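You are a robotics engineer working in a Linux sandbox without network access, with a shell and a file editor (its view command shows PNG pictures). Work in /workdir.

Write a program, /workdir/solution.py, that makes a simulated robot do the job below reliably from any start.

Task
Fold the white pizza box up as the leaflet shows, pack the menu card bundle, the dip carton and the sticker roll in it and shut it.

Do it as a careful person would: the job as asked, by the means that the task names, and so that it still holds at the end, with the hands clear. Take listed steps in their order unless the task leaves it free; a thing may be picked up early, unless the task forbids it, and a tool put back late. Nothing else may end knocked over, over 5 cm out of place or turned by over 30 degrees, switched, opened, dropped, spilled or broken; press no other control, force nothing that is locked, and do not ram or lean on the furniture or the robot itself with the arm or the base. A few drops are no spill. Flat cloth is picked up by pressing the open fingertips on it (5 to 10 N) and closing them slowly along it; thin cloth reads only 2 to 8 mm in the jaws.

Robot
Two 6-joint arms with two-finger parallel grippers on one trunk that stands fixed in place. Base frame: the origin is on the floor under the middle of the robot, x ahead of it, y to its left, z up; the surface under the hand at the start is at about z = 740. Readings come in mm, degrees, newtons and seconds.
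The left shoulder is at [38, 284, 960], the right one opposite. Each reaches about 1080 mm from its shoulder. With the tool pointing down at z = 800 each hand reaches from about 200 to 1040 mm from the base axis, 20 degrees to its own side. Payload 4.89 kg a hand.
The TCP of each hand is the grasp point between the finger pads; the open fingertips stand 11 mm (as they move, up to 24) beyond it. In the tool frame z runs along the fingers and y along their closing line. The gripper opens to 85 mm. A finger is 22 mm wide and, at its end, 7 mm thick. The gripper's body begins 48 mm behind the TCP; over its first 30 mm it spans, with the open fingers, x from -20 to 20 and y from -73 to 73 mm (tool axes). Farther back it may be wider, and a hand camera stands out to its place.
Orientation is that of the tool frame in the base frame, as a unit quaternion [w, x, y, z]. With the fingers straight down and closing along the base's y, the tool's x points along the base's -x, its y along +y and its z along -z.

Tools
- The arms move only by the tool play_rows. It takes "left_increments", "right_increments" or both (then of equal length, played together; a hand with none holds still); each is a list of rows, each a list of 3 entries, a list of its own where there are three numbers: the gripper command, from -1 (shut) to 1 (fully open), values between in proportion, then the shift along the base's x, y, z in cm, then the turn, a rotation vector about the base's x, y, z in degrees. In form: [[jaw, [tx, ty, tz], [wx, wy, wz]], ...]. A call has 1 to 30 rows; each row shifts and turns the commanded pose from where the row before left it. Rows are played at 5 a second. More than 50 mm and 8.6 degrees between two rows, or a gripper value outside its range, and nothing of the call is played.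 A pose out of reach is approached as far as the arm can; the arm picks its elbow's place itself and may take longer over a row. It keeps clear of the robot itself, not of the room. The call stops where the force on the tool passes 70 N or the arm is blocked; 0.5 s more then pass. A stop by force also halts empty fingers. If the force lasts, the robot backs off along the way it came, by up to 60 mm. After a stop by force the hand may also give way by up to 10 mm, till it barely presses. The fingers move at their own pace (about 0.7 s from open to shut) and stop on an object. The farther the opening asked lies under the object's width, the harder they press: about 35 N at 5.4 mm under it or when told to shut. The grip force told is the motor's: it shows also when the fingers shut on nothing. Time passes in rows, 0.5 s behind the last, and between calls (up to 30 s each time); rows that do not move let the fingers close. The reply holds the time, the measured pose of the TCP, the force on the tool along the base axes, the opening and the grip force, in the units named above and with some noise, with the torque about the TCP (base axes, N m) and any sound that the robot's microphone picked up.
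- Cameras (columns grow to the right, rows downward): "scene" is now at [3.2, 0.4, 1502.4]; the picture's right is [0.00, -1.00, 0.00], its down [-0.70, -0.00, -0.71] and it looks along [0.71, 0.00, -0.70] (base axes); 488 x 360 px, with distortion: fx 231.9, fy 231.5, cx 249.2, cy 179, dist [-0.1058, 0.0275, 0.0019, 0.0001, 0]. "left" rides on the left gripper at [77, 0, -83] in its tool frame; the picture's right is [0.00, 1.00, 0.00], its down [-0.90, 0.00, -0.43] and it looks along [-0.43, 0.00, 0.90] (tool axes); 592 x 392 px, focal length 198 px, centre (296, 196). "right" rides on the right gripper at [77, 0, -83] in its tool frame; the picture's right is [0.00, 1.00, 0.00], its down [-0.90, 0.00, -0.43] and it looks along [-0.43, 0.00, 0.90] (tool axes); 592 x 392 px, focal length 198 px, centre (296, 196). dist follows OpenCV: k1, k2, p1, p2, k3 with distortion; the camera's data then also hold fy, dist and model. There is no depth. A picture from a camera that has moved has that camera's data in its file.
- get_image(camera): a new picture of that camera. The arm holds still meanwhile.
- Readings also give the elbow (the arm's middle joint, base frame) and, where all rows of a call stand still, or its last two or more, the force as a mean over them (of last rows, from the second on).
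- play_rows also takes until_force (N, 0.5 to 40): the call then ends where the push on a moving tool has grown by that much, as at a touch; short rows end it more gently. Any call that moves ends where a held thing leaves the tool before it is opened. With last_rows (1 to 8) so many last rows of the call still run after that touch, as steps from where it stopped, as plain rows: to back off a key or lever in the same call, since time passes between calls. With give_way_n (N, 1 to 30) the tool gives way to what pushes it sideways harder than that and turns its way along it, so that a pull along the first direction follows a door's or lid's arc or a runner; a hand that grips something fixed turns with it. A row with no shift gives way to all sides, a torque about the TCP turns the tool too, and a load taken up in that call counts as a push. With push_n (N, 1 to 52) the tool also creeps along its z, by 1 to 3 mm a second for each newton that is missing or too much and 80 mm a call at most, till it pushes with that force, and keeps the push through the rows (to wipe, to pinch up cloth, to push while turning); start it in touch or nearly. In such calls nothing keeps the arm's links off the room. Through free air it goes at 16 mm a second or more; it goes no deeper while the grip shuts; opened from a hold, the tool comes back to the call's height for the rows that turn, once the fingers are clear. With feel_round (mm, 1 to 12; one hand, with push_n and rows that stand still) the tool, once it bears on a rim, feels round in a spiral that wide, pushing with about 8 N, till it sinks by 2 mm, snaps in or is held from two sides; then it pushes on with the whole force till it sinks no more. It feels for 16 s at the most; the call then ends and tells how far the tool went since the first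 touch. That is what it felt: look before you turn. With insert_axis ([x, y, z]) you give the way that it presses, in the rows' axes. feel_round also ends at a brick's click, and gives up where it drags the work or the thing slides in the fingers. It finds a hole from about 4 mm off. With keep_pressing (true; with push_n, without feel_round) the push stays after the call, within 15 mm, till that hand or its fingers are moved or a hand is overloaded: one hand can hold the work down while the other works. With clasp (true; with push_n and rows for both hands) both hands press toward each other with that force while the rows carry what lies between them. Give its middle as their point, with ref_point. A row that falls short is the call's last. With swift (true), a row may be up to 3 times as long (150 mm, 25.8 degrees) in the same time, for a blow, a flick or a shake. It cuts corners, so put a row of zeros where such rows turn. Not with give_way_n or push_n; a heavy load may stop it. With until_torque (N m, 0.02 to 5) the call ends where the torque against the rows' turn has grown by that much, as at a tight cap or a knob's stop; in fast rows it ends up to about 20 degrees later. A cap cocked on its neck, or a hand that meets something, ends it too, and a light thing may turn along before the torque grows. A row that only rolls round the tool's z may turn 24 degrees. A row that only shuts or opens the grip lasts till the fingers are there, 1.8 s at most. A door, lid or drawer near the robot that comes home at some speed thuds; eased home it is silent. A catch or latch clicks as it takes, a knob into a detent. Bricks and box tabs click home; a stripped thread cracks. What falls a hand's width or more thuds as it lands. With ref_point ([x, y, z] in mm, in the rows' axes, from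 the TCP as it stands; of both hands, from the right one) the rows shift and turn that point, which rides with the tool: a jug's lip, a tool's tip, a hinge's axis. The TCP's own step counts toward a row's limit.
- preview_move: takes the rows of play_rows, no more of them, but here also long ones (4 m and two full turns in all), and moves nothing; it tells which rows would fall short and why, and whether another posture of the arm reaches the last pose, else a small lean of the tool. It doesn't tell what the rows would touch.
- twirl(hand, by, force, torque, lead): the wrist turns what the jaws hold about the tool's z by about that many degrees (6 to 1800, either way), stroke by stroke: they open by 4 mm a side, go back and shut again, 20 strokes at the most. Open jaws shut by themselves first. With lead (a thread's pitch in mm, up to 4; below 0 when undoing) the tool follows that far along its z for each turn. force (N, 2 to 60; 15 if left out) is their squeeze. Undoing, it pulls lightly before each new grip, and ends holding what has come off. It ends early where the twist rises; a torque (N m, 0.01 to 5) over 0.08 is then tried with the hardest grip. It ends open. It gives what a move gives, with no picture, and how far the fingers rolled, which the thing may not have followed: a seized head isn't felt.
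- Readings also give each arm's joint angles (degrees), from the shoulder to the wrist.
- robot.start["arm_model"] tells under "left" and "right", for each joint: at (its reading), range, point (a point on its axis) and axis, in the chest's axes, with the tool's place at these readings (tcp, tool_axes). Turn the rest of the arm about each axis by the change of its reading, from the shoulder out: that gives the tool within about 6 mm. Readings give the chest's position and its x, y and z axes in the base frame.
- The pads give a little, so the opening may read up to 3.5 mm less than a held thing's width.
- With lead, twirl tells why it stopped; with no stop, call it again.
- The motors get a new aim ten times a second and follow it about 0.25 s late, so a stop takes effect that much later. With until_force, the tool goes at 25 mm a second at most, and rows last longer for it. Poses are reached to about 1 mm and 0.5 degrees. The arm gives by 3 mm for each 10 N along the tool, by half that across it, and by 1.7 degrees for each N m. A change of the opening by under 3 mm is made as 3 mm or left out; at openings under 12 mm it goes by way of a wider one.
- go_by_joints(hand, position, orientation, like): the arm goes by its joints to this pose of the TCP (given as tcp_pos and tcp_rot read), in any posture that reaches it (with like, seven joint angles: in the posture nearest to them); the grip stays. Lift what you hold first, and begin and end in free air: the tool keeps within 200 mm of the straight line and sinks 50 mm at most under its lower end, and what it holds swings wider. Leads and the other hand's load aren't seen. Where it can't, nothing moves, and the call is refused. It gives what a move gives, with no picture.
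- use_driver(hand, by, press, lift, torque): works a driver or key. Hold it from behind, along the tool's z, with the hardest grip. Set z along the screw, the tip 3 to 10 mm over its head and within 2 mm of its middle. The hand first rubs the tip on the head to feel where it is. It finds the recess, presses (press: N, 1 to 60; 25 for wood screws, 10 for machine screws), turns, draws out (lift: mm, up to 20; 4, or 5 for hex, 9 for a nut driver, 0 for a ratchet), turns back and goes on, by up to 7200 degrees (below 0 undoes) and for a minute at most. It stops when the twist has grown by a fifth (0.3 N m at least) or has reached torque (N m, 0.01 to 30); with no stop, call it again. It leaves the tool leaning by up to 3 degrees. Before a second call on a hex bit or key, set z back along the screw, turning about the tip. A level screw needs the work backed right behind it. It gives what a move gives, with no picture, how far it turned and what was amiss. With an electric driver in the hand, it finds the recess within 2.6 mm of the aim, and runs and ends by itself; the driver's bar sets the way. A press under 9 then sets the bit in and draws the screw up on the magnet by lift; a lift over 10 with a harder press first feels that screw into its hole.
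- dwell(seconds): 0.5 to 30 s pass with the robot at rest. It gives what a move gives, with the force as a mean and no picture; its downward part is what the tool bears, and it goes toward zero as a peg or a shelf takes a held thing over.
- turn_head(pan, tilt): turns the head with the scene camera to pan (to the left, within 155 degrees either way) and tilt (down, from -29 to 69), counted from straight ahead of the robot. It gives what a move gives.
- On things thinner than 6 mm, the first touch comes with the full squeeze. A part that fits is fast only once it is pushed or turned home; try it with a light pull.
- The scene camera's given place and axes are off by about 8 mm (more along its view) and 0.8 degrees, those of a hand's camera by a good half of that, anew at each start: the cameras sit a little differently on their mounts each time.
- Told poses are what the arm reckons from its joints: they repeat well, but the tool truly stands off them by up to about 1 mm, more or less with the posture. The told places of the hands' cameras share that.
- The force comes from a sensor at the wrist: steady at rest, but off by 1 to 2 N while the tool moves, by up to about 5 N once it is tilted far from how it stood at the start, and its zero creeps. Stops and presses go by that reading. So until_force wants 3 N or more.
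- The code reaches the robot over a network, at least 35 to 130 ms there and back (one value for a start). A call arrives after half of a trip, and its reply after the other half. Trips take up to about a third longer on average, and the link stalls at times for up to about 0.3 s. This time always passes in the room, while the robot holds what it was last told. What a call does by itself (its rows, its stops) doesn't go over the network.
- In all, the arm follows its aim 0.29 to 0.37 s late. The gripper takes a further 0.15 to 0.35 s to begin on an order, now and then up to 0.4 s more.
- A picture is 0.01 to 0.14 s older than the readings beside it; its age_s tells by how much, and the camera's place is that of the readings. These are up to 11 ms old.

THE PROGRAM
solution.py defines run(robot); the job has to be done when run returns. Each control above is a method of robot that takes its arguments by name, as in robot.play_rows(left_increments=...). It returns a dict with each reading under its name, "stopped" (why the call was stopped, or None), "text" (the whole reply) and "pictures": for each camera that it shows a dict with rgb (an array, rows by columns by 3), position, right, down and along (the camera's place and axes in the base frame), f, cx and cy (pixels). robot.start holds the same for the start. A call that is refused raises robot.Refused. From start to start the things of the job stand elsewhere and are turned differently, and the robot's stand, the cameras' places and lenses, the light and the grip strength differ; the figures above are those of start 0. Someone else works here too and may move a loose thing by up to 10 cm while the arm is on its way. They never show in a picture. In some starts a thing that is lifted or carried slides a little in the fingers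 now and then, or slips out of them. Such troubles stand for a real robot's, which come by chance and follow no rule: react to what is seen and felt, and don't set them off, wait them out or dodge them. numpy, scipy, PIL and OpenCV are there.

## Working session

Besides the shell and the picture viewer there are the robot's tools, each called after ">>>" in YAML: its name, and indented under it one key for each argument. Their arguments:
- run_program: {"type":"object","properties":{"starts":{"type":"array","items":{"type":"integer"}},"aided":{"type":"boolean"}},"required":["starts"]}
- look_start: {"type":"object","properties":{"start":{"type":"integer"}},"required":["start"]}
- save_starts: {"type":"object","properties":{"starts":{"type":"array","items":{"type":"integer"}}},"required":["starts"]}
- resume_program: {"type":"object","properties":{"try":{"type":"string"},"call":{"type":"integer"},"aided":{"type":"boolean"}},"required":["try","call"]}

Start 0 reads:
t: 0.0
left_tcp_pos: [659.5, 186.5, 982.2]
left_tcp_rot: [-0.002, 0.001, 1.0, 0.001]
left_force: [0.0, 0.0, 0.0]
left_wrist_torque: [0.0, 0.0, 0.0]
left_width: 85.2
left_finger_force: 0.0
left_joint angles: [9.3, 22.1, 0.0, 87.2, 109.1, 90.0, 9.2]
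left_elbow: [217.0, 387.1, 1354.0]
right_tcp_pos: [669.6, -356.7, 1072.2]
right_tcp_rot: [0.001, 0.0, 1.0, -0.002]
right_force: [0.0, 0.0, 0.0]
right_wrist_torque: [0.0, 0.0, 0.0]
right_width: 85.2
right_finger_force: 0.1
right_joint angles: [-6.6, 15.0, 0.0, 83.3, 98.4, 90.2, -6.6]
right_elbow: [169.9, -426.1, 1370.9]
chest position: [0.1, -0.1, 960.1]
chest axes: [[1.0, -0.0004, 0.0], [0.0004, 1.0, 0.0], [0.0, 0.0, 1.0]]
head pan, tilt: [0.3, 44.5]
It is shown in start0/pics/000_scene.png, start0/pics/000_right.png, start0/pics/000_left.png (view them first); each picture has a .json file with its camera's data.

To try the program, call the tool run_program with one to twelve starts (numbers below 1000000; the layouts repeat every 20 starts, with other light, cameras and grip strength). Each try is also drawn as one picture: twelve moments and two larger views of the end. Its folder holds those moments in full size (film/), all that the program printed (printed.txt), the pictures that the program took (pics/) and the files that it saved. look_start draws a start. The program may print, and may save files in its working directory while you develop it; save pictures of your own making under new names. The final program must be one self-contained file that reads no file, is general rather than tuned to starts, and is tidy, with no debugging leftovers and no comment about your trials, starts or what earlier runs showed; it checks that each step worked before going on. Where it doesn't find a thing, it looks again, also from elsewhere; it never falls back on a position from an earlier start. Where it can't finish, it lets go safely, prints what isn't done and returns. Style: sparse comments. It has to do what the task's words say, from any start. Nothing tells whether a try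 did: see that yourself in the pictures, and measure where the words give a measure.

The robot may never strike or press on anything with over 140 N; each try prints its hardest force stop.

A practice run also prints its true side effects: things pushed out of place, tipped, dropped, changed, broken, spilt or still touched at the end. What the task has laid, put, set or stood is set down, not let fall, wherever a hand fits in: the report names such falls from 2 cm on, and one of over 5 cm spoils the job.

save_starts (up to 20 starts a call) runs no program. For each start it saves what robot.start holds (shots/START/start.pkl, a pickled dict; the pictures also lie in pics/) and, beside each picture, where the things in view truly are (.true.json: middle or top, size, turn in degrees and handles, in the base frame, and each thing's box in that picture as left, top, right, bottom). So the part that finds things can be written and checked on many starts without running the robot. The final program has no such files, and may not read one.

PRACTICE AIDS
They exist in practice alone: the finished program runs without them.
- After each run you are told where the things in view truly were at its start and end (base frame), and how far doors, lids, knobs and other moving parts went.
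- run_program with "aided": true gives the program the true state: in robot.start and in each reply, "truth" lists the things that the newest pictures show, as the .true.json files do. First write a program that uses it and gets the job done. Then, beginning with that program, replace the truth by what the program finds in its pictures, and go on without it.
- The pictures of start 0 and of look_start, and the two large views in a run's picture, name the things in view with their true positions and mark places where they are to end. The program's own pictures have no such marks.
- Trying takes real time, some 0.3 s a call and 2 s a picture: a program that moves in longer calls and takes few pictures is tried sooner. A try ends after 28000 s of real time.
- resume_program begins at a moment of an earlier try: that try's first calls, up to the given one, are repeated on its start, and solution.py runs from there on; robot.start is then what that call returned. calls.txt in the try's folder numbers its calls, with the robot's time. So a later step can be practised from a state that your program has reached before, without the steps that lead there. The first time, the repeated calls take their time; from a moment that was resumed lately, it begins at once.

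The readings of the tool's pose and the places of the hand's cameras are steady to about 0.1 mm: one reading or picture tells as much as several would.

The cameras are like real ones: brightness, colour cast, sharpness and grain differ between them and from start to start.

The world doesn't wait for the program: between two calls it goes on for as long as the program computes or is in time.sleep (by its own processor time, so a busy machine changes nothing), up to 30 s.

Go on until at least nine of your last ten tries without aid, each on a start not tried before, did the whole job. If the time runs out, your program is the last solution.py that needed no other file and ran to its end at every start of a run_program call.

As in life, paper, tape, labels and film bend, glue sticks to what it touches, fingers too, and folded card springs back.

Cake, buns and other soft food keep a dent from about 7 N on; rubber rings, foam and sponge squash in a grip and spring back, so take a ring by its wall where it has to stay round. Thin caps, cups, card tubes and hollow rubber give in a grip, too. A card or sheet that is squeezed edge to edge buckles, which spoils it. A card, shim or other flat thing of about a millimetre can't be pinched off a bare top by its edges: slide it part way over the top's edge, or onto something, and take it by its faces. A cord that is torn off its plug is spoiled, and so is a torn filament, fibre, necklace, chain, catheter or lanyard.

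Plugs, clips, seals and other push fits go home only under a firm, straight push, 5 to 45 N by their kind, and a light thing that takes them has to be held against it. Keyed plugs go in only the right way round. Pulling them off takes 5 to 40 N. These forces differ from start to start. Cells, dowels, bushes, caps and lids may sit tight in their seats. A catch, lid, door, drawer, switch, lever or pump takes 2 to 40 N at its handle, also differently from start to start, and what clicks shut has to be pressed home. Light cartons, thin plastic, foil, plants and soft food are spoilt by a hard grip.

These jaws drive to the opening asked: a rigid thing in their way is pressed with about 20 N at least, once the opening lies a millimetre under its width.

```bash
cd /workdir; ls -laR . | head -50; cat start0/pics/*.json; nproc; free -g; python3 -V
```

```text
.:
total 16
drwxr-xr-x  4 agent agent 4096 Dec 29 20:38 .
drwxr-xr-x 22 root  root  4096 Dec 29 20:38 ..
drwxr-xr-x  2 agent agent 4096 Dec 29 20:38 pics
drwxr-xr-x  3 agent agent 4096 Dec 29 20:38 start0

./pics:
total 8
drwxr-xr-x 2 agent agent 4096 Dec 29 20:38 .
drwxr-xr-x 4 agent agent 4096 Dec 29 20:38 ..

./start0:
total 12
drwxr-xr-x 3 agent agent 4096 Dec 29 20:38 .
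drwxr-xr-x 4 agent agent 4096 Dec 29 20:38 ..
drwxr-xr-x 2 agent agent 4096 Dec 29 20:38 pics

./start0/pics:
total 988
drwxr-xr-x 2 agent agent   4096 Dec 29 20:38 .
drwxr-xr-x 3 agent agent   4096 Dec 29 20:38 ..
-rw-r--r-- 1 agent agent    192 Jan  1  1970 000_left.json
-rw-r--r-- 1 agent agent 352059 Jan  1  1970 000_left.png
-rw-r--r-- 1 agent agent    195 Jan  1  1970 000_right.json
-rw-r--r-- 1 agent agent 362517 Jan  1  1970 000_right.png
-rw-r--r-- 1 agent agent    265 Jan  1  1970 000_scene.json
-rw-r--r-- 1 agent agent 271084 Jan  1  1970 000_scene.png
{"position": [582.6, 186.2, 1065.3], "right": [0.0013, 1.0, 0.0014], "down": [0.9033, -0.0018, 0.4289], "along": [0.4289, 0.0007, -0.9033], "f": 198.1, "cx": 296.0, "cy": 196.0, "age_s": 0.03}{"position": [593.1, -356.6, 1155.5], "right": [0.0007, 1.0, -0.0028], "down": [0.9014, 0.0006, 0.4329], "along": [0.4329, -0.0028, -0.9014], "f": 198.1, "cx": 296.0, "cy": 196.0, "age_s": 0.047}{"position": [3.2, 0.4, 1502.4], "right": [0.0041, -1.0, 0.0], "down": [-0.7011, -0.0029, -0.713], "along": [0.713, 0.0029, -0.7011], "f": 231.9, "cx": 249.2, "cy": 179.0, "fy": 231.5, "dist": [-0.1058, 0.0275, 0.0019, 0.0001, 0], "model": "radial", "age_s": 0.018}2
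               total        used        free      shared  buff/cache   available
Mem:               3           0           3           0           0           3
Swap:              0           0           0
Python 3.13.15
```

View /workdir/start0/pics/000_scene.png

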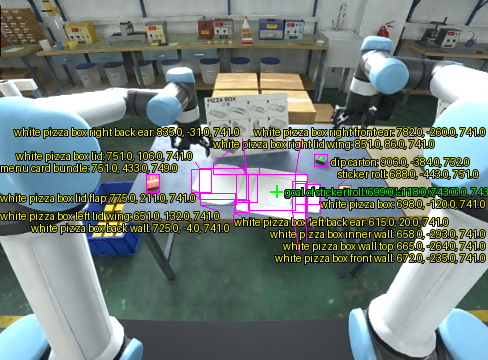

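View /workdir/start0/pics/000_right.png

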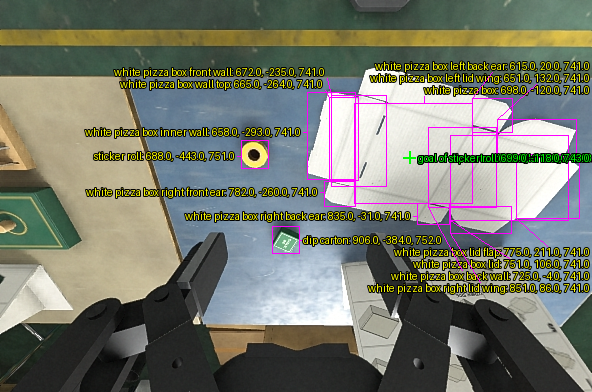

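View /workdir/start0/pics/000_left.png

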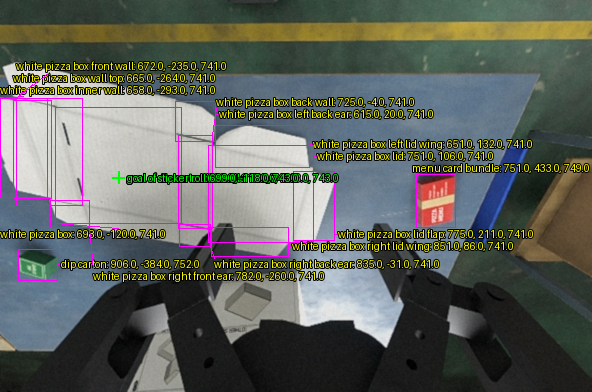

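>>> save_starts:
  starts: [0,1,2,3,4,5,6,7,8,9,10,11,12,13,14,15,16,17,18,19]

```text
shots/0: start.pkl, pics/000_scene.true.json, pics/000_right.true.json, pics/000_left.true.json
shots/1: start.pkl, pics/000_scene.true.json, pics/000_right.true.json, pics/000_left.true.json
shots/2: start.pkl, pics/000_scene.true.json, pics/000_right.true.json, pics/000_left.true.json
shots/3: start.pkl, pics/000_scene.true.json, pics/000_right.true.json, pics/000_left.true.json
shots/4: start.pkl, pics/000_scene.true.json, pics/000_right.true.json, pics/000_left.true.json
shots/5: start.pkl, pics/000_scene.true.json, pics/000_right.true.json, pics/000_left.true.json
shots/6: start.pkl, pics/000_scene.true.json, pics/000_right.true.json, pics/000_left.true.json
shots/7: start.pkl, pics/000_scene.true.json, pics/000_right.true.json, pics/000_left.true.json
shots/8: start.pkl, pics/000_scene.true.json, pics/000_right.true.json, pics/000_left.true.json
shots/9: start.pkl, pics/000_scene.true.json, pics/000_right.true.json, pics/000_left.true.json
shots/10: start.pkl, pics/000_scene.true.json, pics/000_right.true.json, pics/000_left.true.json
shots/11: start.pkl, pics/000_scene.true.json, pics/000_right.true.json, pics/000_left.true.json
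shots/12: start.pkl, pics/000_scene.true.json, pics/000_right.true.json, pics/000_left.true.json
shots/13: start.pkl, pics/000_scene.true.json, pics/000_right.true.json, pics/000_left.true.json
shots/14: start.pkl, pics/000_scene.true.json, pics/000_right.true.json, pics/000_left.true.json
shots/15: start.pkl, pics/000_scene.true.json, pics/000_right.true.json, pics/000_left.true.json
shots/16: start.pkl, pics/000_scene.true.json, pics/000_right.true.json, pics/000_left.true.json
shots/17: start.pkl, pics/000_scene.true.json, pics/000_right.true.json, pics/000_left.true.json
shots/18: start.pkl, pics/000_scene.true.json, pics/000_right.true.json, pics/000_left.true.json
shots/19: start.pkl, pics/000_scene.true.json, pics/000_right.true.json, pics/000_left.true.json
```

```bash
cd /workdir; ls -R shots/0; cat shots/0/pics/000_scene.true.json; echo; python3 -c "
import pickle
d=pickle.load(open('shots/0/start.pkl','rb'))
for k,v in d.items():
    if k=='pictures':
        for c,p in v.items(): print(c,{a:(b if a!='rgb' else b.shape) for a,b in p.items()})
    else: print(k,':',v)
"; pip list 2>/dev/null
```

```text
shots/0:
pics
start.pkl

shots/0/pics:
000_left.json
000_left.png
000_left.true.json
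000_right.json
000_right.png
000_right.true.json
000_scene.json
000_scene.png
000_scene.true.json
{"time_s": 0.0, "things": [{"name": "white pizza box", "centre": [698.0, -120.0, 741.0], "size": [173.0, 183.0, 3.0], "yaw": -13.0, "tilt": 0, "foot_top_z": [740.0, 743.0], "box": [248, 174, 295, 210]}, {"name": "menu card bundle", "centre": [751.0, 433.0, 749.0], "size": [90.0, 54.0, 18.0], "yaw": -164.0, "tilt": 0, "foot_top_z": [740.0, 758.0], "box": [146, 174, 159, 192]}, {"name": "white pizza box inside", "top": [699.0, -118.0, 743.0], "size": [146.0, 146.0], "yaw": -13.0}, {"name": "dip carton", "centre": [906.0, -384.0, 752.0], "size": [50.0, 50.0, 24.0], "yaw": -28.0, "tilt": 0, "foot_top_z": [740.0, 764.0], "box": [314, 154, 327, 166]}, {"name": "sticker roll", "centre": [688.0, -443.0, 751.0], "size": [52.0, 52.0, 22.0], "yaw": 106.0, "tilt": 0, "foot_top_z": [740.0, 762.0], "box": [338, 185, 351, 197]}, {"name": "white pizza box left lid wing", "centre": [651.0, 132.0, 741.0], "handles": [[638.0, 148.0, 741.0]], "moves": "turns", "axis": [0.23, 0.97, 0.0], "pivot": [671.0, 124.0, 741.0], "now": 0.0, "shut_open": [90.0, 0.0], "box": [200, 193, 235, 205]}, {"name": "white pizza box lid flap", "centre": [775.0, 211.0, 741.0], "handles": [[778.0, 226.0, 741.0]], "moves": "turns", "axis": [0.97, -0.23, 0.0], "pivot": [770.0, 190.0, 741.0], "now": 0.0, "shut_open": [90.0, 0.0], "box": [191, 169, 211, 192]}, {"name": "white pizza box lid", "centre": [751.0, 106.0, 741.0], "moves": "turns", "axis": [0.97, -0.23, 0.0], "pivot": [731.0, 21.0, 741.0], "now": 0.0, "shut_open": [90.0, 0.0], "box": [199, 168, 246, 199]}, {"name": "white pizza box left back ear", "centre": [615.0, 20.0, 741.0], "handles": [[630.0, 40.0, 741.0]], "moves": "turns", "axis": [0.97, -0.23, 0.0], "pivot":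 [607.0, -8.0, 741.0], "now": 0.0, "shut_open": [90.0, 0.0], "box": [234, 200, 249, 212]}, {"name": "white pizza box back wall", "centre": [725.0, -4.0, 741.0], "moves": "turns", "axis": [0.97, -0.23, 0.0], "pivot": [719.0, -30.0, 741.0], "now": -0.0, "shut_open": [90.0, 0.0], "box": [236, 174, 257, 202]}, {"name": "white pizza box right lid wing", "centre": [851.0, 86.0, 741.0], "handles": [[870.0, 94.0, 741.0]], "moves": "turns", "axis": [-0.23, -0.97, 0.0], "pivot": [830.0, 87.0, 741.0], "now": 0.0, "shut_open": [90.0, 0.0], "box": [213, 163, 245, 174]}, {"name": "white pizza box inner wall", "centre": [658.0, -293.0, 741.0], "handles": [[654.0, -310.0, 741.0]], "moves": "turns", "axis": [-0.97, 0.23, 0.0], "pivot": [664.0, -267.0, 741.0], "now": -0.0, "shut_open": [90.0, 0.0], "box": [306, 184, 320, 213]}, {"name": "white pizza box wall top", "centre": [665.0, -264.0, 741.0], "moves": "turns", "axis": [-0.97, 0.23, 0.0], "pivot": [666.0, -260.0, 741.0], "now": -0.0, "shut_open": [90.0, 0.0], "box": [305, 183, 307, 212]}, {"name": "white pizza box front wall", "centre": [672.0, -235.0, 741.0], "moves": "turns", "axis": [-0.97, 0.23, 0.0], "pivot": [678.0, -209.0, 741.0], "now": -0.0, "shut_open": [90.0, 0.0], "box": [292, 181, 306, 212]}, {"name": "white pizza box right front ear", "centre": [782.0, -260.0, 741.0], "handles": [[773.0, -281.0, 741.0]], "moves": "turns", "axis": [-0.97, 0.23, 0.0], "pivot": [789.0, -231.0, 741.0], "now": -0.0, "shut_open": [90.0, 0.0], "box": [295, 174, 307, 183]}, {"name": "white pizza box right back ear", "centre": [835.0, -31.0, 741.0], "handles": [[836.0, -8.0, 741.0]], "moves": "turns", "axis": [0.97, -0.23, 0.0], "pivot": [829.0, -59.0, 741.0], "now": 0.0, "shut_open": [90.0, 0.0], "box": [246, 167, 259, 174]}]}
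stopped : None
text : t: 0.0
left_tcp_pos: [659.5, 186.5, 982.2]
left_tcp_rot: [-0.002, 0.001, 1.0, 0.001]
left_force: [0.0, 0.0, 0.0]
left_wrist_torque: [0.0, 0.0, 0.0]
left_width: 85.2
left_finger_force: 0.0
left_joint angles: [9.3, 22.1, 0.0, 87.2, 109.1, 90.0, 9.2]
left_elbow: [217.0, 387.1, 1354.0]
right_tcp_pos: [669.6, -356.7, 1072.2]
right_tcp_rot: [0.001, 0.0, 1.0, -0.002]
right_force: [0.0, 0.0, 0.0]
right_wrist_torque: [0.0, 0.0, 0.0]
right_width: 85.2
right_finger_force: 0.1
right_joint angles: [-6.6, 15.0, 0.0, 83.3, 98.4, 90.2, -6.6]
right_elbow: [169.9, -426.1, 1370.9]
chest position: [0.1, -0.1, 960.1]
chest axes: [[1.0, -0.0004, 0.0], [0.0004, 1.0, 0.0], [0.0, 0.0, 1.0]]
head pan, tilt: [0.3, 44.5]
t : 0.0
left_tcp_pos : [659.5, 186.5, 982.2]
left_tcp_rot : [-0.002, 0.001, 1.0, 0.001]
left_force : [0.0, 0.0, 0.0]
left_wrist_torque : [0.0, 0.0, 0.0]
left_width : 85.2
left_finger_force : 0.0
left_joint angles : [9.3, 22.1, 0.0, 87.2, 109.1, 90.0, 9.2]
left_elbow : [217.0, 387.1, 1354.0]
right_tcp_pos : [669.6, -356.7, 1072.2]
right_tcp_rot : [0.001, 0.0, 1.0, -0.002]
right_force : [0.0, 0.0, 0.0]
right_wrist_torque : [0.0, 0.0, 0.0]
right_width : 85.2
right_finger_force : 0.1
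right_joint angles : [-6.6, 15.0, 0.0, 83.3, 98.4, 90.2, -6.6]
right_elbow : [169.9, -426.1, 1370.9]
chest position : [0.1, -0.1, 960.1]
chest axes : [[1.0, -0.0004, 0.0], [0.0004, 1.0, 0.0], [0.0, 0.0, 1.0]]
head pan, tilt : [0.3, 44.5]
scene {'position': array([3.2000e+00, 4.0000e-01, 1.5024e+03]), 'right': array([ 0.0041, -1.    ,  0.    ]), 'down': array([-0.7011, -0.0029, -0.713 ]), 'along': array([ 0.713 ,  0.0029, -0.7011]), 'f': 231.9, 'cx': 249.2, 'cy': 179.0, 'fy': 231.5, 'dist': array([-1.058e-01,  2.750e-02,  1.900e-03,  1.000e-04,  0.000e+00]), 'model': 'radial', 'age_s': 0.018, 'rgb': (360, 488, 3)}
right {'position': array([ 593.1, -356.6, 1155.5]), 'right': array([ 7.0e-04,  1.0e+00, -2.8e-03]), 'down': array([9.014e-01, 6.000e-04, 4.329e-01]), 'along': array([ 0.4329, -0.0028, -0.9014]), 'f': 198.1, 'cx': 296.0, 'cy': 196.0, 'age_s': 0.047, 'rgb': (392, 592, 3)}
left {'position': array([ 582.6,  186.2, 1065.3]), 'right': array([0.0013, 1.    , 0.0014]), 'down': array([ 0.9033, -0.0018,  0.4289]), 'along': array([ 4.289e-01,  7.000e-04, -9.033e-01]), 'f': 198.1, 'cx': 296.0, 'cy': 196.0, 'age_s': 0.03, 'rgb': (392, 592, 3)}
arm_model : {'left': {'at': [9.26, 22.08, 0.0, 87.19, 109.11, 90.05, 9.23], 'range': [[-170.0, 170.0], [-95.0, 112.0], [0.0, 0.0], [2.0, 164.0], [-66.0, 273.0], [-170.0, 170.0], [-175.0, 175.0]], 'point': [[60.0, 420.0, 0.0], [37.8, 283.8, 0.0], [37.8, 283.8, 0.0], [216.6, 387.4, 393.8], [581.8, 327.8, 264.5], [561.4, 202.5, 264.5], [659.8, 186.5, 164.2]], 'axis': [[0.0, 0.0, -1.0], [0.1609, 0.987, 0.0], [0.0, 0.0, 0.0], [0.1609, 0.987, 0.0], [-0.1609, -0.987, 0.0], [0.987, -0.1609, -0.0028], [0.0026, -0.0013, 1.0]], 'slides': [False, False, False, False, False, False, False], 'tcp': [659.4, 186.7, 22.1], 'tool_axes': [[-1.0, 0.0006, 0.0026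], [0.0006, 1.0, 0.0013], [-0.0026, 0.0013, -1.0]]}, 'right': {'at': [-6.61, 15.0, 0.0, 83.27, 98.39, 90.16, -6.61], 'range': [[-170.0, 170.0], [-95.0, 112.0], [0.0, 0.0], [2.0, 164.0], [-66.0, 273.0], [-170.0, 170.0], [-175.0, 175.0]], 'point': [[60.0, -420.0, 0.0], [75.9, -282.9, 0.0], [75.9, -282.9, 0.0], [170.1, -425.7, 410.5], [555.4, -470.4, 354.1], [570.1, -344.2, 354.1], [669.6, -356.1, 254.4]], 'axis': [[0.0, 0.0, 1.0], [0.1152, 0.9933, 0.0], [0.0, 0.0, 0.0], [0.1152, 0.9933, 0.0], [-0.1152, -0.9933, 0.0], [-0.9933, 0.1152, -0.0021], [0.0018, -0.0029, -1.0]], 'slides': [False, False, False, False, False, False, False], 'tcp': [669.8, -356.5, 112.3], 'tool_axes': [[-1.0, 0.0, -0.0018], [0.0, 1.0, -0.0029], [0.0018, -0.0029, -1.0]]}}
```

```bash
cd /workdir; mkdir -p tmp; cat > tmp/mont.py <<'E'
import sys, cv2, numpy as np
def mont(files, out, cols, scale=1.0):
    ims=[cv2.imread(f) for f in files]
    ims=[cv2.resize(i,None,fx=scale,fy=scale,interpolation=cv2.INTER_CUBIC if scale>1 else cv2.INTER_AREA) for i in ims]
    h=max(i.shape[0] for i in ims); w=max(i.shape[1] for i in ims)
    rows=(len(ims)+cols-1)//cols
    M=np.zeros((rows*h,cols*w,3),np.uint8)
    for k,(i,f) in enumerate(zip(ims,files)):
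        M[(k//cols)*h:(k//cols)*h+i.shape[0],(k%cols)*w:(k%cols)*w+i.shape[1]]=i
        cv2.putText(M,'/'.join(f.split('/')[-3:])[-34:],((k%cols)*w+3,(k//cols)*h+12),0,0.4,(0,255,255),1)
    cv2.imwrite(out,M)
if __name__=='__main__':
    mont(sys.argv[4:],sys.argv[1],int(sys.argv[2]),float(sys.argv[3]))
E
python3 tmp/mont.py tmp/a.png 1 2.5 shots/0/pics/000_scene.png;  python3 tmp/mont.py tmp/b.png 1 2.2 shots/0/pics/000_right.png; python3 tmp/mont.py tmp/c.png 1 2.2 shots/0/pics/000_left.png; cat shots/0/pics/000_right.true.json | python3 -c "
import json,sys
for t in json.load(sys.stdin)['things']: print(t)"
```

```text
{'name': 'white pizza box', 'centre': [698.0, -120.0, 741.0], 'size': [173.0, 183.0, 3.0], 'yaw': -13.0, 'tilt': 0, 'foot_top_z': [740.0, 743.0], 'box': [354, 103, 472, 203]}
{'name': 'menu card bundle', 'centre': [751.0, 433.0, 749.0], 'size': [90.0, 54.0, 18.0], 'yaw': -164.0, 'tilt': 0, 'foot_top_z': [740.0, 758.0]}
{'name': 'white pizza box inside', 'top': [699.0, -118.0, 743.0], 'size': [146.0, 146.0], 'yaw': -13.0}
{'name': 'dip carton', 'centre': [906.0, -384.0, 752.0], 'size': [50.0, 50.0, 24.0], 'yaw': -28.0, 'tilt': 0, 'foot_top_z': [740.0, 764.0], 'box': [272, 226, 299, 253]}
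{'name': 'sticker roll', 'centre': [688.0, -443.0, 751.0], 'size': [52.0, 52.0, 22.0], 'yaw': 106.0, 'tilt': 0, 'foot_top_z': [740.0, 762.0], 'box': [241, 140, 268, 168]}
{'name': 'white pizza box left lid wing', 'centre': [651.0, 132.0, 741.0], 'handles': [[638.0, 148.0, 741.0]], 'moves': 'turns', 'axis': [0.23, 0.97, 0.0], 'pivot': [671.0, 124.0, 741.0], 'now': 0.0, 'shut_open': [90.0, 0.0], 'box': [497, 119, 576, 154]}
{'name': 'white pizza box lid flap', 'centre': [775.0, 211.0, 741.0], 'handles': [[778.0, 226.0, 741.0]], 'moves': 'turns', 'axis': [0.97, -0.23, 0.0], 'pivot': [770.0, 190.0, 741.0], 'now': 0.0, 'shut_open': [90.0, 0.0], 'box': [516, 157, 579, 218]}
{'name': 'white pizza box lid', 'centre': [751.0, 106.0, 741.0], 'moves': 'turns', 'axis': [0.97, -0.23, 0.0], 'pivot': [731.0, 21.0, 741.0], 'now': 0.0, 'shut_open': [90.0, 0.0], 'box': [450, 135, 568, 220]}
{'name': 'white pizza box left back ear', 'centre': [615.0, 20.0, 741.0], 'handles': [[630.0, 40.0, 741.0]], 'moves': 'turns', 'axis': [0.97, -0.23, 0.0], 'pivot': [607.0, -8.0, 741.0], 'now': 0.0, 'shut_open': [90.0, 0.0], 'box': [472, 98, 512, 132]}
{'name': 'white pizza box back wall', 'centre': [725.0, -4.0, 741.0], 'moves': 'turns', 'axis': [0.97, -0.23, 0.0], 'pivot': [719.0, -30.0, 741.0], 'now': -0.0, 'shut_open': [90.0, 0.0], 'box': [428, 127, 496, 207]}
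{'name': 'white pizza box right lid wing', 'centre': [851.0, 86.0, 741.0], 'handles': [[870.0, 94.0, 741.0]], 'moves': 'turns', 'axis': [-0.23, -0.97, 0.0], 'pivot': [830.0, 87.0, 741.0], 'now': 0.0, 'shut_open': [90.0, 0.0], 'box': [450, 206, 511, 233]}
{'name': 'white pizza box inner wall', 'centre': [658.0, -293.0, 741.0], 'handles': [[654.0, -310.0, 741.0]], 'moves': 'turns', 'axis': [-0.97, 0.23, 0.0], 'pivot': [664.0, -267.0, 741.0], 'now': -0.0, 'shut_open': [90.0, 0.0], 'box': [307, 92, 355, 179]}
{'name': 'white pizza box wall top', 'centre': [665.0, -264.0, 741.0], 'moves': 'turns', 'axis': [-0.97, 0.23, 0.0], 'pivot': [666.0, -260.0, 741.0], 'now': -0.0, 'shut_open': [90.0, 0.0], 'box': [329, 97, 358, 180]}
{'name': 'white pizza box front wall', 'centre': [672.0, -235.0, 741.0], 'moves': 'turns', 'axis': [-0.97, 0.23, 0.0], 'pivot': [678.0, -209.0, 741.0], 'now': -0.0, 'shut_open': [90.0, 0.0], 'box': [331, 95, 386, 186]}
{'name': 'white pizza box right front ear', 'centre': [782.0, -260.0, 741.0], 'handles': [[773.0, -281.0, 741.0]], 'moves': 'turns', 'axis': [-0.97, 0.23, 0.0], 'pivot': [789.0, -231.0, 741.0], 'now': -0.0, 'shut_open': [90.0, 0.0], 'box': [324, 181, 355, 206]}
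{'name': 'white pizza box right back ear', 'centre': [835.0, -31.0, 741.0], 'handles': [[836.0, -8.0, 741.0]], 'moves': 'turns', 'axis': [0.97, -0.23, 0.0], 'pivot': [829.0, -59.0, 741.0], 'now': 0.0, 'shut_open': [90.0, 0.0], 'box': [417, 203, 449, 224]}
```

View /workdir/tmp/a.png

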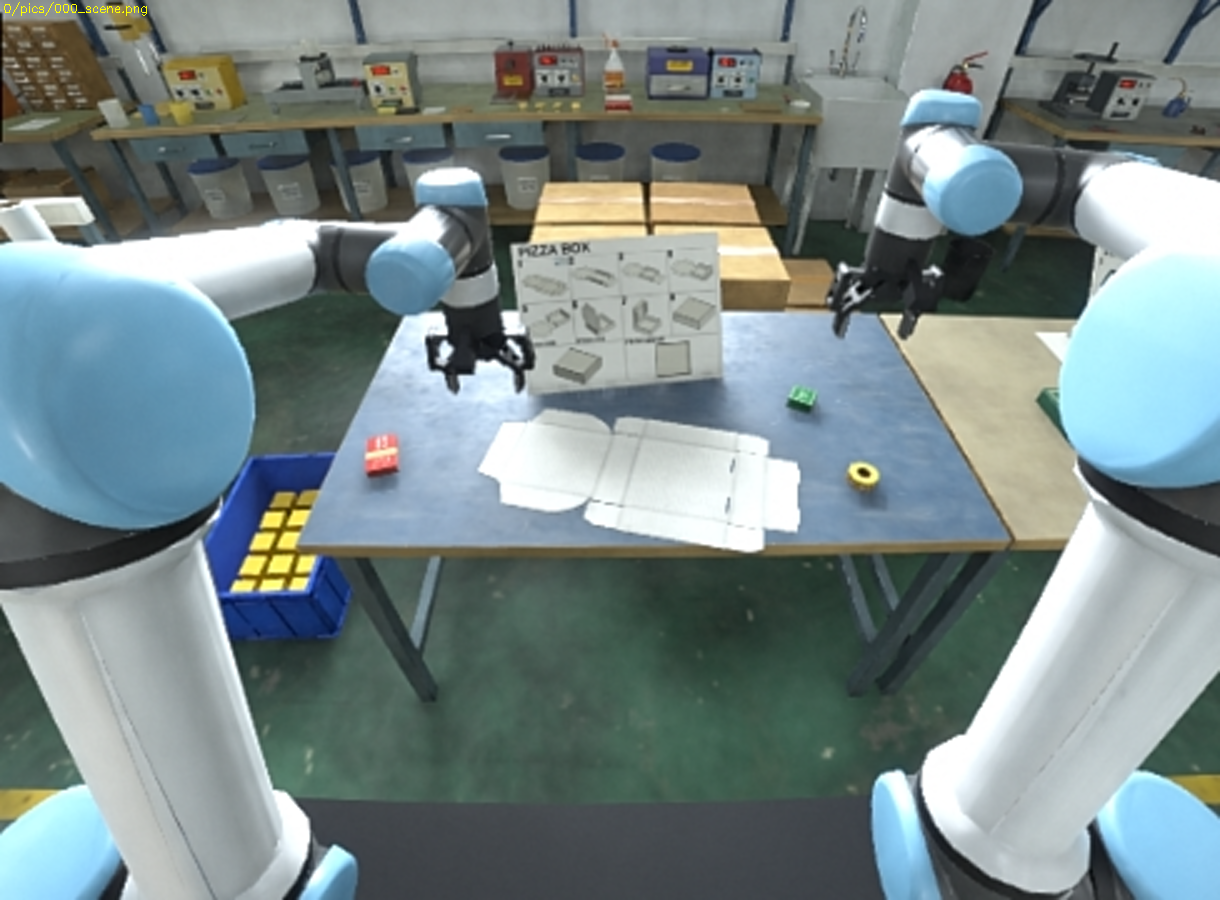

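View /workdir/tmp/b.png

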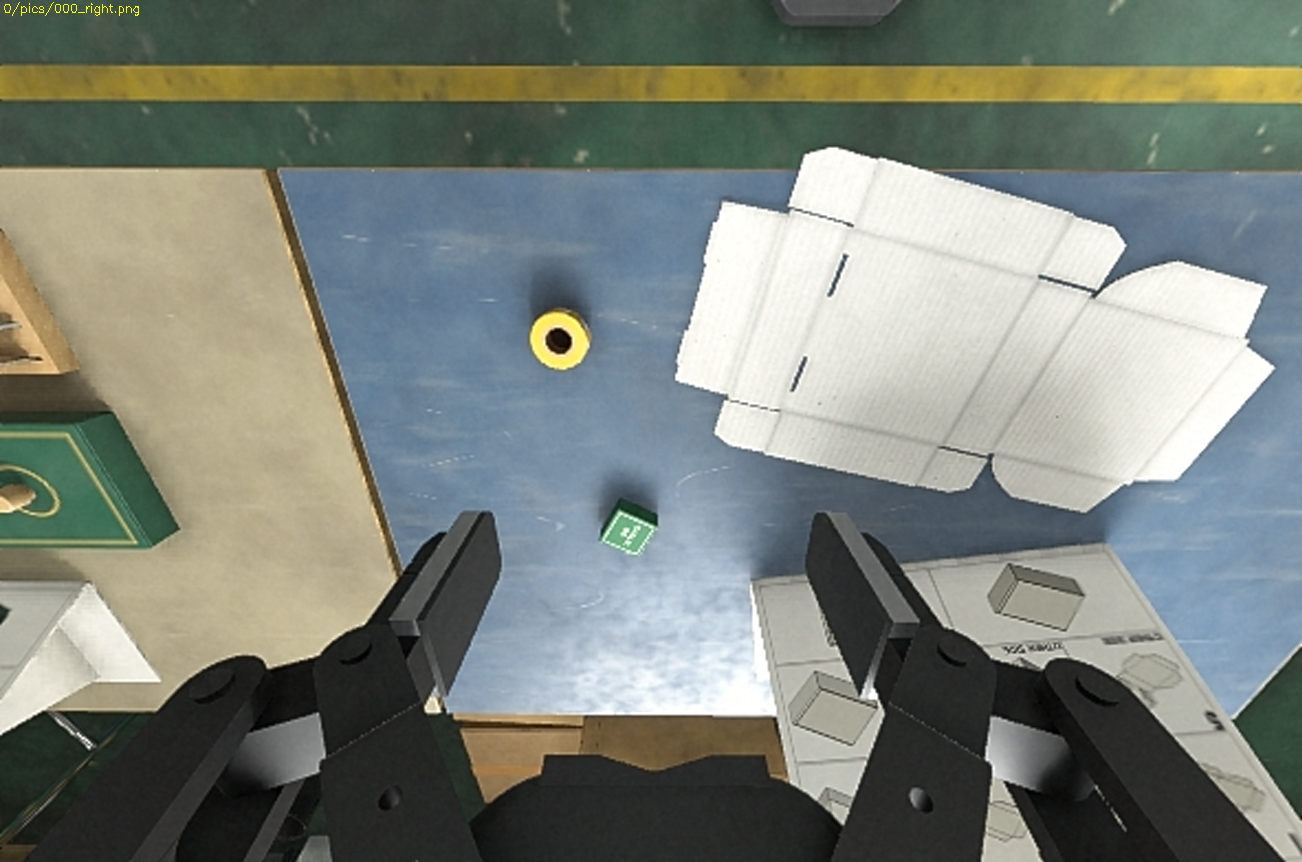

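```bash
cd /workdir; python3 - <<'E'
import cv2, numpy as np
ims=[cv2.imread(f'shots/{i}/pics/000_scene.png')[60:260,90:430] for i in range(20)]
for i,m in enumerate(ims): 
    ims[i]=m=m.copy(); cv2.putText(m,str(i),(3,15),0,0.6,(0,255,255),2)
M=np.vstack([np.hstack(ims[r*4:r*4+4]) for r in range(5)])
cv2.imwrite('tmp/a.png',M)
import json,pickle
for i in range(20):
    T={}
    for c in ('scene','left','right'):
        for t in json.load(open(f'shots/{i}/pics/000_{c}.true.json'))['things']: T[t['name']]=t
    d=pickle.load(open(f'shots/{i}/start.pkl','rb'))
    print(i, d['left_tcp_pos'], d['right_tcp_pos'], d['chest position'], d['head pan, tilt'])
    for n,t in T.items():
        if 'size' in t: print('    ',n,t.get('centre',t.get('top')),t['size'],t['yaw'])
    print('    ', [ (n[-8:],t['centre']) for n,t in T.items() if n.endswith('lid')], len(T))
E
```

```text
0 [659.5, 186.5, 982.2] [669.6, -356.7, 1072.2] [0.1, -0.1, 960.1] [0.3, 44.5]
     white pizza box [698.0, -120.0, 741.0] [173.0, 183.0, 3.0] -13.0
     menu card bundle [751.0, 433.0, 749.0] [90.0, 54.0, 18.0] -164.0
     white pizza box inside [699.0, -118.0, 743.0] [146.0, 146.0] -13.0
     dip carton [906.0, -384.0, 752.0] [50.0, 50.0, 24.0] -28.0
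     sticker roll [688.0, -443.0, 751.0] [52.0, 52.0, 22.0] 106.0
     [(' box lid', [751.0, 106.0, 741.0])] 16
1 [649.4, 192.6, 1073.6] [518.1, -213.6, 1063.7] [0.1, -0.1, 960.1] [4.9, 48.1]
     white pizza box [662.0, -16.0, 741.0] [173.0, 183.0, 3.0] -21.0
     menu card bundle [778.0, 455.0, 749.0] [90.0, 54.0, 18.0] 146.0
     white pizza box inside [663.0, -14.0, 743.0] [146.0, 146.0] -21.0
     dip carton [669.0, -277.0, 752.0] [50.0, 50.0, 24.0] 20.0
     sticker roll [807.0, -380.0, 751.0] [52.0, 52.0, 22.0] 124.0
     [(' box lid', [743.0, 201.0, 741.0])] 16
2 [567.7, 193.2, 1041.0] [579.6, -272.1, 1062.3] [-0.1, -0.1, 960.1] [0.5, 44.3]
     white pizza box [749.0, -28.0, 741.0] [173.0, 183.0, 3.0] -4.0
     menu card bundle [824.0, 450.0, 749.0] [90.0, 54.0, 18.0] 126.0
     white pizza box inside [750.0, -26.0, 743.0] [146.0, 146.0] -4.0
     dip carton [813.0, -311.0, 752.0] [50.0, 50.0, 24.0] -75.0
     sticker roll [660.0, -333.0, 751.0] [52.0, 52.0, 22.0] -5.0
     [(' box lid', [767.0, 203.0, 741.0])] 16
3 [643.4, 279.1, 1072.7] [556.3, -291.1, 988.6] [-0.2, -0.0, 960.1] [4.2, 51.5]
     white pizza box [557.0, 7.0, 741.0] [173.0, 183.0, 3.0] 0.0
     menu card bundle [640.0, 438.0, 749.0] [90.0, 54.0, 18.0] -67.0
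     white pizza box inside [557.0, 8.0, 743.0] [146.0, 146.0] 0.0
     dip carton [514.0, -328.0, 752.0] [50.0, 50.0, 24.0] -14.0
     sticker roll [740.0, -170.0, 751.0] [52.0, 52.0, 22.0] 114.0
     leaflet [879.0, 122.0, 873.0] [420.0, 193.0, 265.0] -92.0
     [(' box lid', [558.0, 238.0, 741.0])] 16
4 [597.1, 228.0, 1006.5] [654.6, -321.0, 1038.6] [0.0, -0.1, 960.0] [10.2, 45.0]
     white pizza box [727.0, 13.0, 741.0] [173.0, 183.0, 3.0] 12.0
     menu card bundle [746.0, 489.0, 749.0] [90.0, 54.0, 18.0] 18.0
     white pizza box inside [726.0, 15.0, 743.0] [146.0, 146.0] 12.0
     dip carton [809.0, -241.0, 752.0] [50.0, 50.0, 24.0] -173.0
     sticker roll [1022.0, -136.0, 751.0] [52.0, 52.0, 22.0] -53.0
     [(' box lid', [680.0, 239.0, 741.0])] 16
5 [501.4, 250.9, 1058.6] [593.1, -280.0, 1062.9] [-0.2, -0.0, 959.9] [5.0, 49.0]
     white pizza box [638.0, 94.0, 741.0] [173.0, 183.0, 3.0] -161.0
     menu card bundle [711.0, 379.0, 749.0] [90.0, 54.0, 18.0] 111.0
     white pizza box inside [638.0, 92.0, 743.0] [146.0, 146.0] -161.0
     dip carton [633.0, -351.0, 752.0] [50.0, 50.0, 24.0] -51.0
     sticker roll [832.0, -350.0, 751.0] [52.0, 52.0, 22.0] 135.0
     [(' box lid', [713.0, -125.0, 741.0])] 16
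6 [532.0, 176.4, 991.8] [544.1, -321.7, 1023.1] [0.0, -0.0, 960.1] [7.0, 53.2]
     white pizza box [673.0, -14.0, 741.0] [173.0, 183.0, 3.0] -161.0
     menu card bundle [745.0, 375.0, 749.0] [90.0, 54.0, 18.0] 165.0
     white pizza box inside [673.0, -16.0, 743.0] [146.0, 146.0] -161.0
     dip carton [649.0, -398.0, 752.0] [50.0, 50.0, 24.0] 41.0
     sticker roll [528.0, -243.0, 751.0] [52.0, 52.0, 22.0] 63.0
     [(' box lid', [747.0, -234.0, 741.0])] 16
7 [541.6, 146.1, 1046.9] [667.9, -410.8, 1080.6] [-0.1, -0.1, 959.9] [2.4, 48.1]
     white pizza box [731.0, -64.0, 741.0] [173.0, 183.0, 3.0] -11.0
     menu card bundle [671.0, 412.0, 749.0] [90.0, 54.0, 18.0] -67.0
     white pizza box inside [732.0, -62.0, 743.0] [146.0, 146.0] -11.0
     dip carton [558.0, -317.0, 752.0] [50.0, 50.0, 24.0] -60.0
     sticker roll [731.0, -372.0, 751.0] [52.0, 52.0, 22.0] -7.0
     [(' box lid', [777.0, 163.0, 741.0])] 16
8 [644.3, 57.6, 981.7] [458.3, -494.5, 1074.8] [-0.0, 0.0, 960.0] [-9.3, 44.4]
     white pizza box [773.0, -269.0, 741.0] [173.0, 183.0, 3.0] 33.0
     menu card bundle [690.0, 278.0, 749.0] [90.0, 54.0, 18.0] 90.0
     white pizza box inside [772.0, -268.0, 743.0] [146.0, 146.0] 33.0
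     dip carton [726.0, -578.0, 752.0] [50.0, 50.0, 24.0] 171.0
     sticker roll [587.0, -523.0, 751.0] [52.0, 52.0, 22.0] -121.0
     [(' box lid', [646.0, -76.0, 741.0])] 15
9 [635.9, 263.4, 1009.6] [645.7, -234.9, 1050.8] [-0.0, 0.2, 959.8] [3.1, 44.6]
     white pizza box [697.0, 189.0, 741.0] [173.0, 183.0, 3.0] -179.0
     menu card bundle [703.0, 498.0, 749.0] [90.0, 54.0, 18.0] 13.0
     white pizza box inside [697.0, 187.0, 743.0] [146.0, 146.0] -179.0
     dip carton [840.0, -356.0, 752.0] [50.0, 50.0, 24.0] 120.0
     sticker roll [635.0, -256.0, 751.0] [52.0, 52.0, 22.0] 156.0
     [] 16
10 [618.9, 200.0, 1035.7] [647.2, -279.9, 1004.1] [-0.1, -0.1, 960.0] [9.7, 49.2]
     white pizza box [618.0, -12.0, 741.0] [173.0, 183.0, 3.0] -8.0
     menu card bundle [730.0, 594.0, 749.0] [90.0, 54.0, 18.0] -133.0
     white pizza box inside [618.0, -10.0, 743.0] [146.0, 146.0] -8.0
     dip carton [531.0, -264.0, 752.0] [50.0, 50.0, 24.0] 2.0
     sticker roll [729.0, -266.0, 751.0] [52.0, 52.0, 22.0] -100.0
     [(' box lid', [649.0, 217.0, 741.0])] 16
11 [545.3, 130.4, 1037.2] [641.4, -415.6, 973.5] [0.2, 0.0, 959.9] [-10.9, 53.7]
     white pizza box [567.0, 61.0, 741.0] [173.0, 183.0, 3.0] 179.0
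     menu card bundle [634.0, 335.0, 749.0] [90.0, 54.0, 18.0] -88.0
     white pizza box inside [567.0, 60.0, 743.0] [146.0, 146.0] 179.0
     dip carton [514.0, -485.0, 752.0] [50.0, 50.0, 24.0] 146.0
     sticker roll [572.0, -377.0, 751.0] [52.0, 52.0, 22.0] 109.0
     [(' box lid', [565.0, -170.0, 741.0])] 16
12 [586.5, 202.7, 987.4] [706.7, -364.2, 1008.0] [-0.1, 0.1, 960.0] [-2.4, 48.9]
     white pizza box [601.0, -23.0, 741.0] [173.0, 183.0, 3.0] -12.0
     menu card bundle [505.0, 354.0, 749.0] [90.0, 54.0, 18.0] 180.0
     white pizza box inside [602.0, -21.0, 743.0] [146.0, 146.0] -12.0
     dip carton [616.0, -413.0, 752.0] [50.0, 50.0, 24.0] -56.0
     sticker roll [899.0, -134.0, 751.0] [52.0, 52.0, 22.0] -9.0
     [(' box lid', [649.0, 203.0, 741.0])] 16
13 [505.6, 242.6, 1073.9] [545.7, -233.8, 983.6] [0.1, -0.0, 960.0] [12.9, 47.0]
     white pizza box [727.0, 92.0, 741.0] [173.0, 183.0, 3.0] -40.0
     menu card bundle [598.0, 462.0, 749.0] [90.0, 54.0, 18.0] -25.0
     white pizza box inside [728.0, 93.0, 743.0] [146.0, 146.0] -40.0
     dip carton [823.0, -273.0, 752.0] [50.0, 50.0, 24.0] 24.0
     sticker roll [723.0, -301.0, 751.0] [52.0, 52.0, 22.0] 39.0
     [] 14
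14 [539.0, 154.3, 1001.1] [483.9, -345.6, 1049.4] [0.0, 0.0, 960.0] [-1.3, 47.6]
     white pizza box [694.0, -136.0, 741.0] [173.0, 183.0, 3.0] -14.0
     menu card bundle [772.0, 344.0, 749.0] [90.0, 54.0, 18.0] 154.0
     white pizza box inside [695.0, -135.0, 743.0] [146.0, 146.0] -14.0
     dip carton [796.0, -378.0, 752.0] [50.0, 50.0, 24.0] 11.0
     sticker roll [580.0, -400.0, 751.0] [52.0, 52.0, 22.0] -23.0
     [(' box lid', [752.0, 88.0, 741.0])] 16
15 [538.8, 154.2, 1068.1] [645.7, -398.7, 997.5] [-0.1, 0.1, 960.0] [1.2, 45.5]
     white pizza box [656.0, -19.0, 741.0] [173.0, 183.0, 3.0] 27.0
     menu card bundle [652.0, 433.0, 749.0] [90.0, 54.0, 18.0] 76.0
     white pizza box inside [655.0, -18.0, 743.0] [146.0, 146.0] 27.0
     dip carton [910.0, -225.0, 752.0] [50.0, 50.0, 24.0] 168.0
     sticker roll [682.0, -403.0, 751.0] [52.0, 52.0, 22.0] -89.0
     [(' box lid', [551.0, 187.0, 741.0])] 16
16 [565.3, 194.9, 1069.1] [659.1, -364.1, 1007.2] [-0.0, -0.0, 960.0] [3.7, 49.2]
     white pizza box [656.0, 1.0, 741.0] [173.0, 183.0, 3.0] 2.0
     menu card bundle [650.0, 486.0, 749.0] [90.0, 54.0, 18.0] 155.0
     white pizza box inside [656.0, 3.0, 743.0] [146.0, 146.0] 2.0
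     dip carton [657.0, -266.0, 752.0] [50.0, 50.0, 24.0] 23.0
     sticker roll [626.0, -421.0, 751.0] [52.0, 52.0, 22.0] 28.0
     [(' box lid', [647.0, 232.0, 741.0])] 16
17 [696.1, 303.4, 978.1] [698.5, -352.2, 1045.6] [-0.1, 0.0, 960.0] [1.3, 47.0]
     white pizza box [755.0, -1.0, 741.0] [173.0, 183.0, 3.0] 32.0
     menu card bundle [869.0, 408.0, 749.0] [90.0, 54.0, 18.0] 5.0
     white pizza box inside [754.0, 1.0, 743.0] [146.0, 146.0] 32.0
     dip carton [563.0, -262.0, 752.0] [50.0, 50.0, 24.0] -76.0
     sticker roll [688.0, -315.0, 751.0] [52.0, 52.0, 22.0] -57.0
     [(' box lid', [633.0, 196.0, 741.0])] 16
18 [655.9, 70.9, 983.9] [583.7, -412.0, 986.8] [0.1, -0.1, 959.8] [-3.8, 50.7]
     white pizza box [598.0, -92.0, 741.0] [173.0, 183.0, 3.0] 42.0
     menu card bundle [545.0, 314.0, 749.0] [90.0, 54.0, 18.0] 125.0
     white pizza box inside [597.0, -91.0, 743.0] [146.0, 146.0] 42.0
     dip carton [685.0, -463.0, 752.0] [50.0, 50.0, 24.0] 65.0
     sticker roll [511.0, -364.0, 751.0] [52.0, 52.0, 22.0] -77.0
     leaflet [913.0, 34.0, 873.0] [420.0, 193.0, 265.0] -84.0
     [(' box lid', [445.0, 81.0, 741.0])] 16
19 [647.8, 321.9, 1067.0] [681.0, -244.7, 1035.1] [0.0, -0.1, 960.0] [2.6, 46.8]
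     white pizza box [692.0, 15.0, 741.0] [173.0, 183.0, 3.0] 1.0
     menu card bundle [715.0, 449.0, 749.0] [90.0, 54.0, 18.0] -2.0
     white pizza box inside [691.0, 17.0, 743.0] [146.0, 146.0] 1.0
     dip carton [840.0, -181.0, 752.0] [50.0, 50.0, 24.0] -39.0
     sticker roll [697.0, -394.0, 751.0] [52.0, 52.0, 22.0] -62.0
     [(' box lid', [687.0, 247.0, 741.0])] 16
```

View /workdir/tmp/a.png

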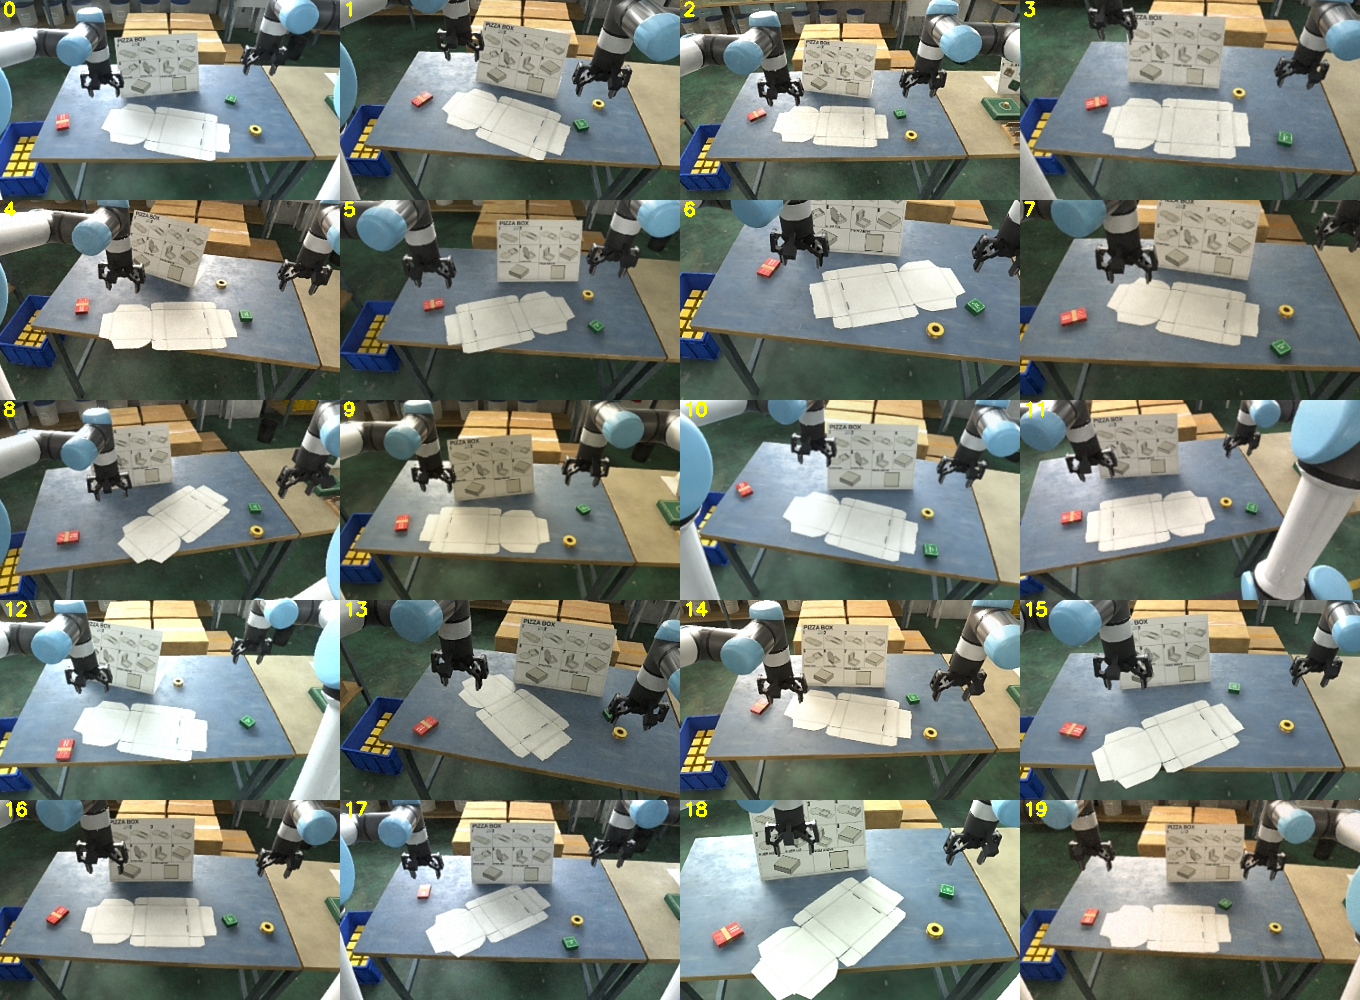

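```bash
cd /workdir; cat > solution.py <<'E'
import numpy as np, cv2, time, pickle
from scipy.spatial.transform import Rotation as Rot
def q2R(q): return Rot.from_quat([q[1],q[2],q[3],q[0]]).as_matrix()
DOWN=np.array([[-1.,0,0],[0,1,0],[0,0,-1]])
def rz(a): return Rot.from_euler('z',a,degrees=True).as_matrix()
def ry(a): return Rot.from_euler('y',a,degrees=True).as_matrix()
def rx(a): return Rot.from_euler('x',a,degrees=True).as_matrix()
def run(robot):
    st={'r':robot.start}
    def move(h,p,R,jaw=1,step=40):
        r=st['r']; p0=np.array(r[h+'_tcp_pos']); R0=q2R(r[h+'_tcp_rot'])
        d=np.array(p)-p0; w=Rot.from_matrix(R@R0.T).as_rotvec(degrees=True)
        n=int(max(1,np.ceil(np.linalg.norm(d)/step),np.ceil(np.linalg.norm(w)/8)))
        rows=[[jaw,list(d/n/10),list(w/n)]]*n
        for i in range(0,n,30):
            st['r']=robot.play_rows(**{h+'_increments':rows[i:i+30]})
        print(st['r']['text']); print(list(st['r'].get('pictures',{}).keys()), list(st['r'].keys()))
    def pic(c):
        r=robot.get_image(camera=c); print(r['text']); print(r.keys()); print(r.get('truth')); return r
    print([a for a in dir(robot) if not a.startswith('_')])
    move('right',[450,-350,1100],DOWN)
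    move('left',[640,122,960],ry(-75)@DOWN)
    pic('left')
    move('left',[720,220,990],ry(-75)@DOWN)
    pic('left')
    move('left',[720,20,990],ry(-75)@DOWN)
    pic('left')
    move('left',[720,20,920],ry(-75)@DOWN)
    pic('left')
    move('left',[720,220,920],ry(-75)@DOWN)
    pic('left')
    move('left',[600,220,920],ry(0)@DOWN)
    move('left',[620,250,860],ry(15)@DOWN)
    pic('left')
    move('left',[620,100,860],ry(15)@DOWN)
    pic('left')
    move('left',[620,-20,860],ry(15)@DOWN)
    pic('left')
    move('left',[620,-110,860],ry(15)@DOWN)
    pic('left')
    pic('scene')
E
```

```text
(no output)
```

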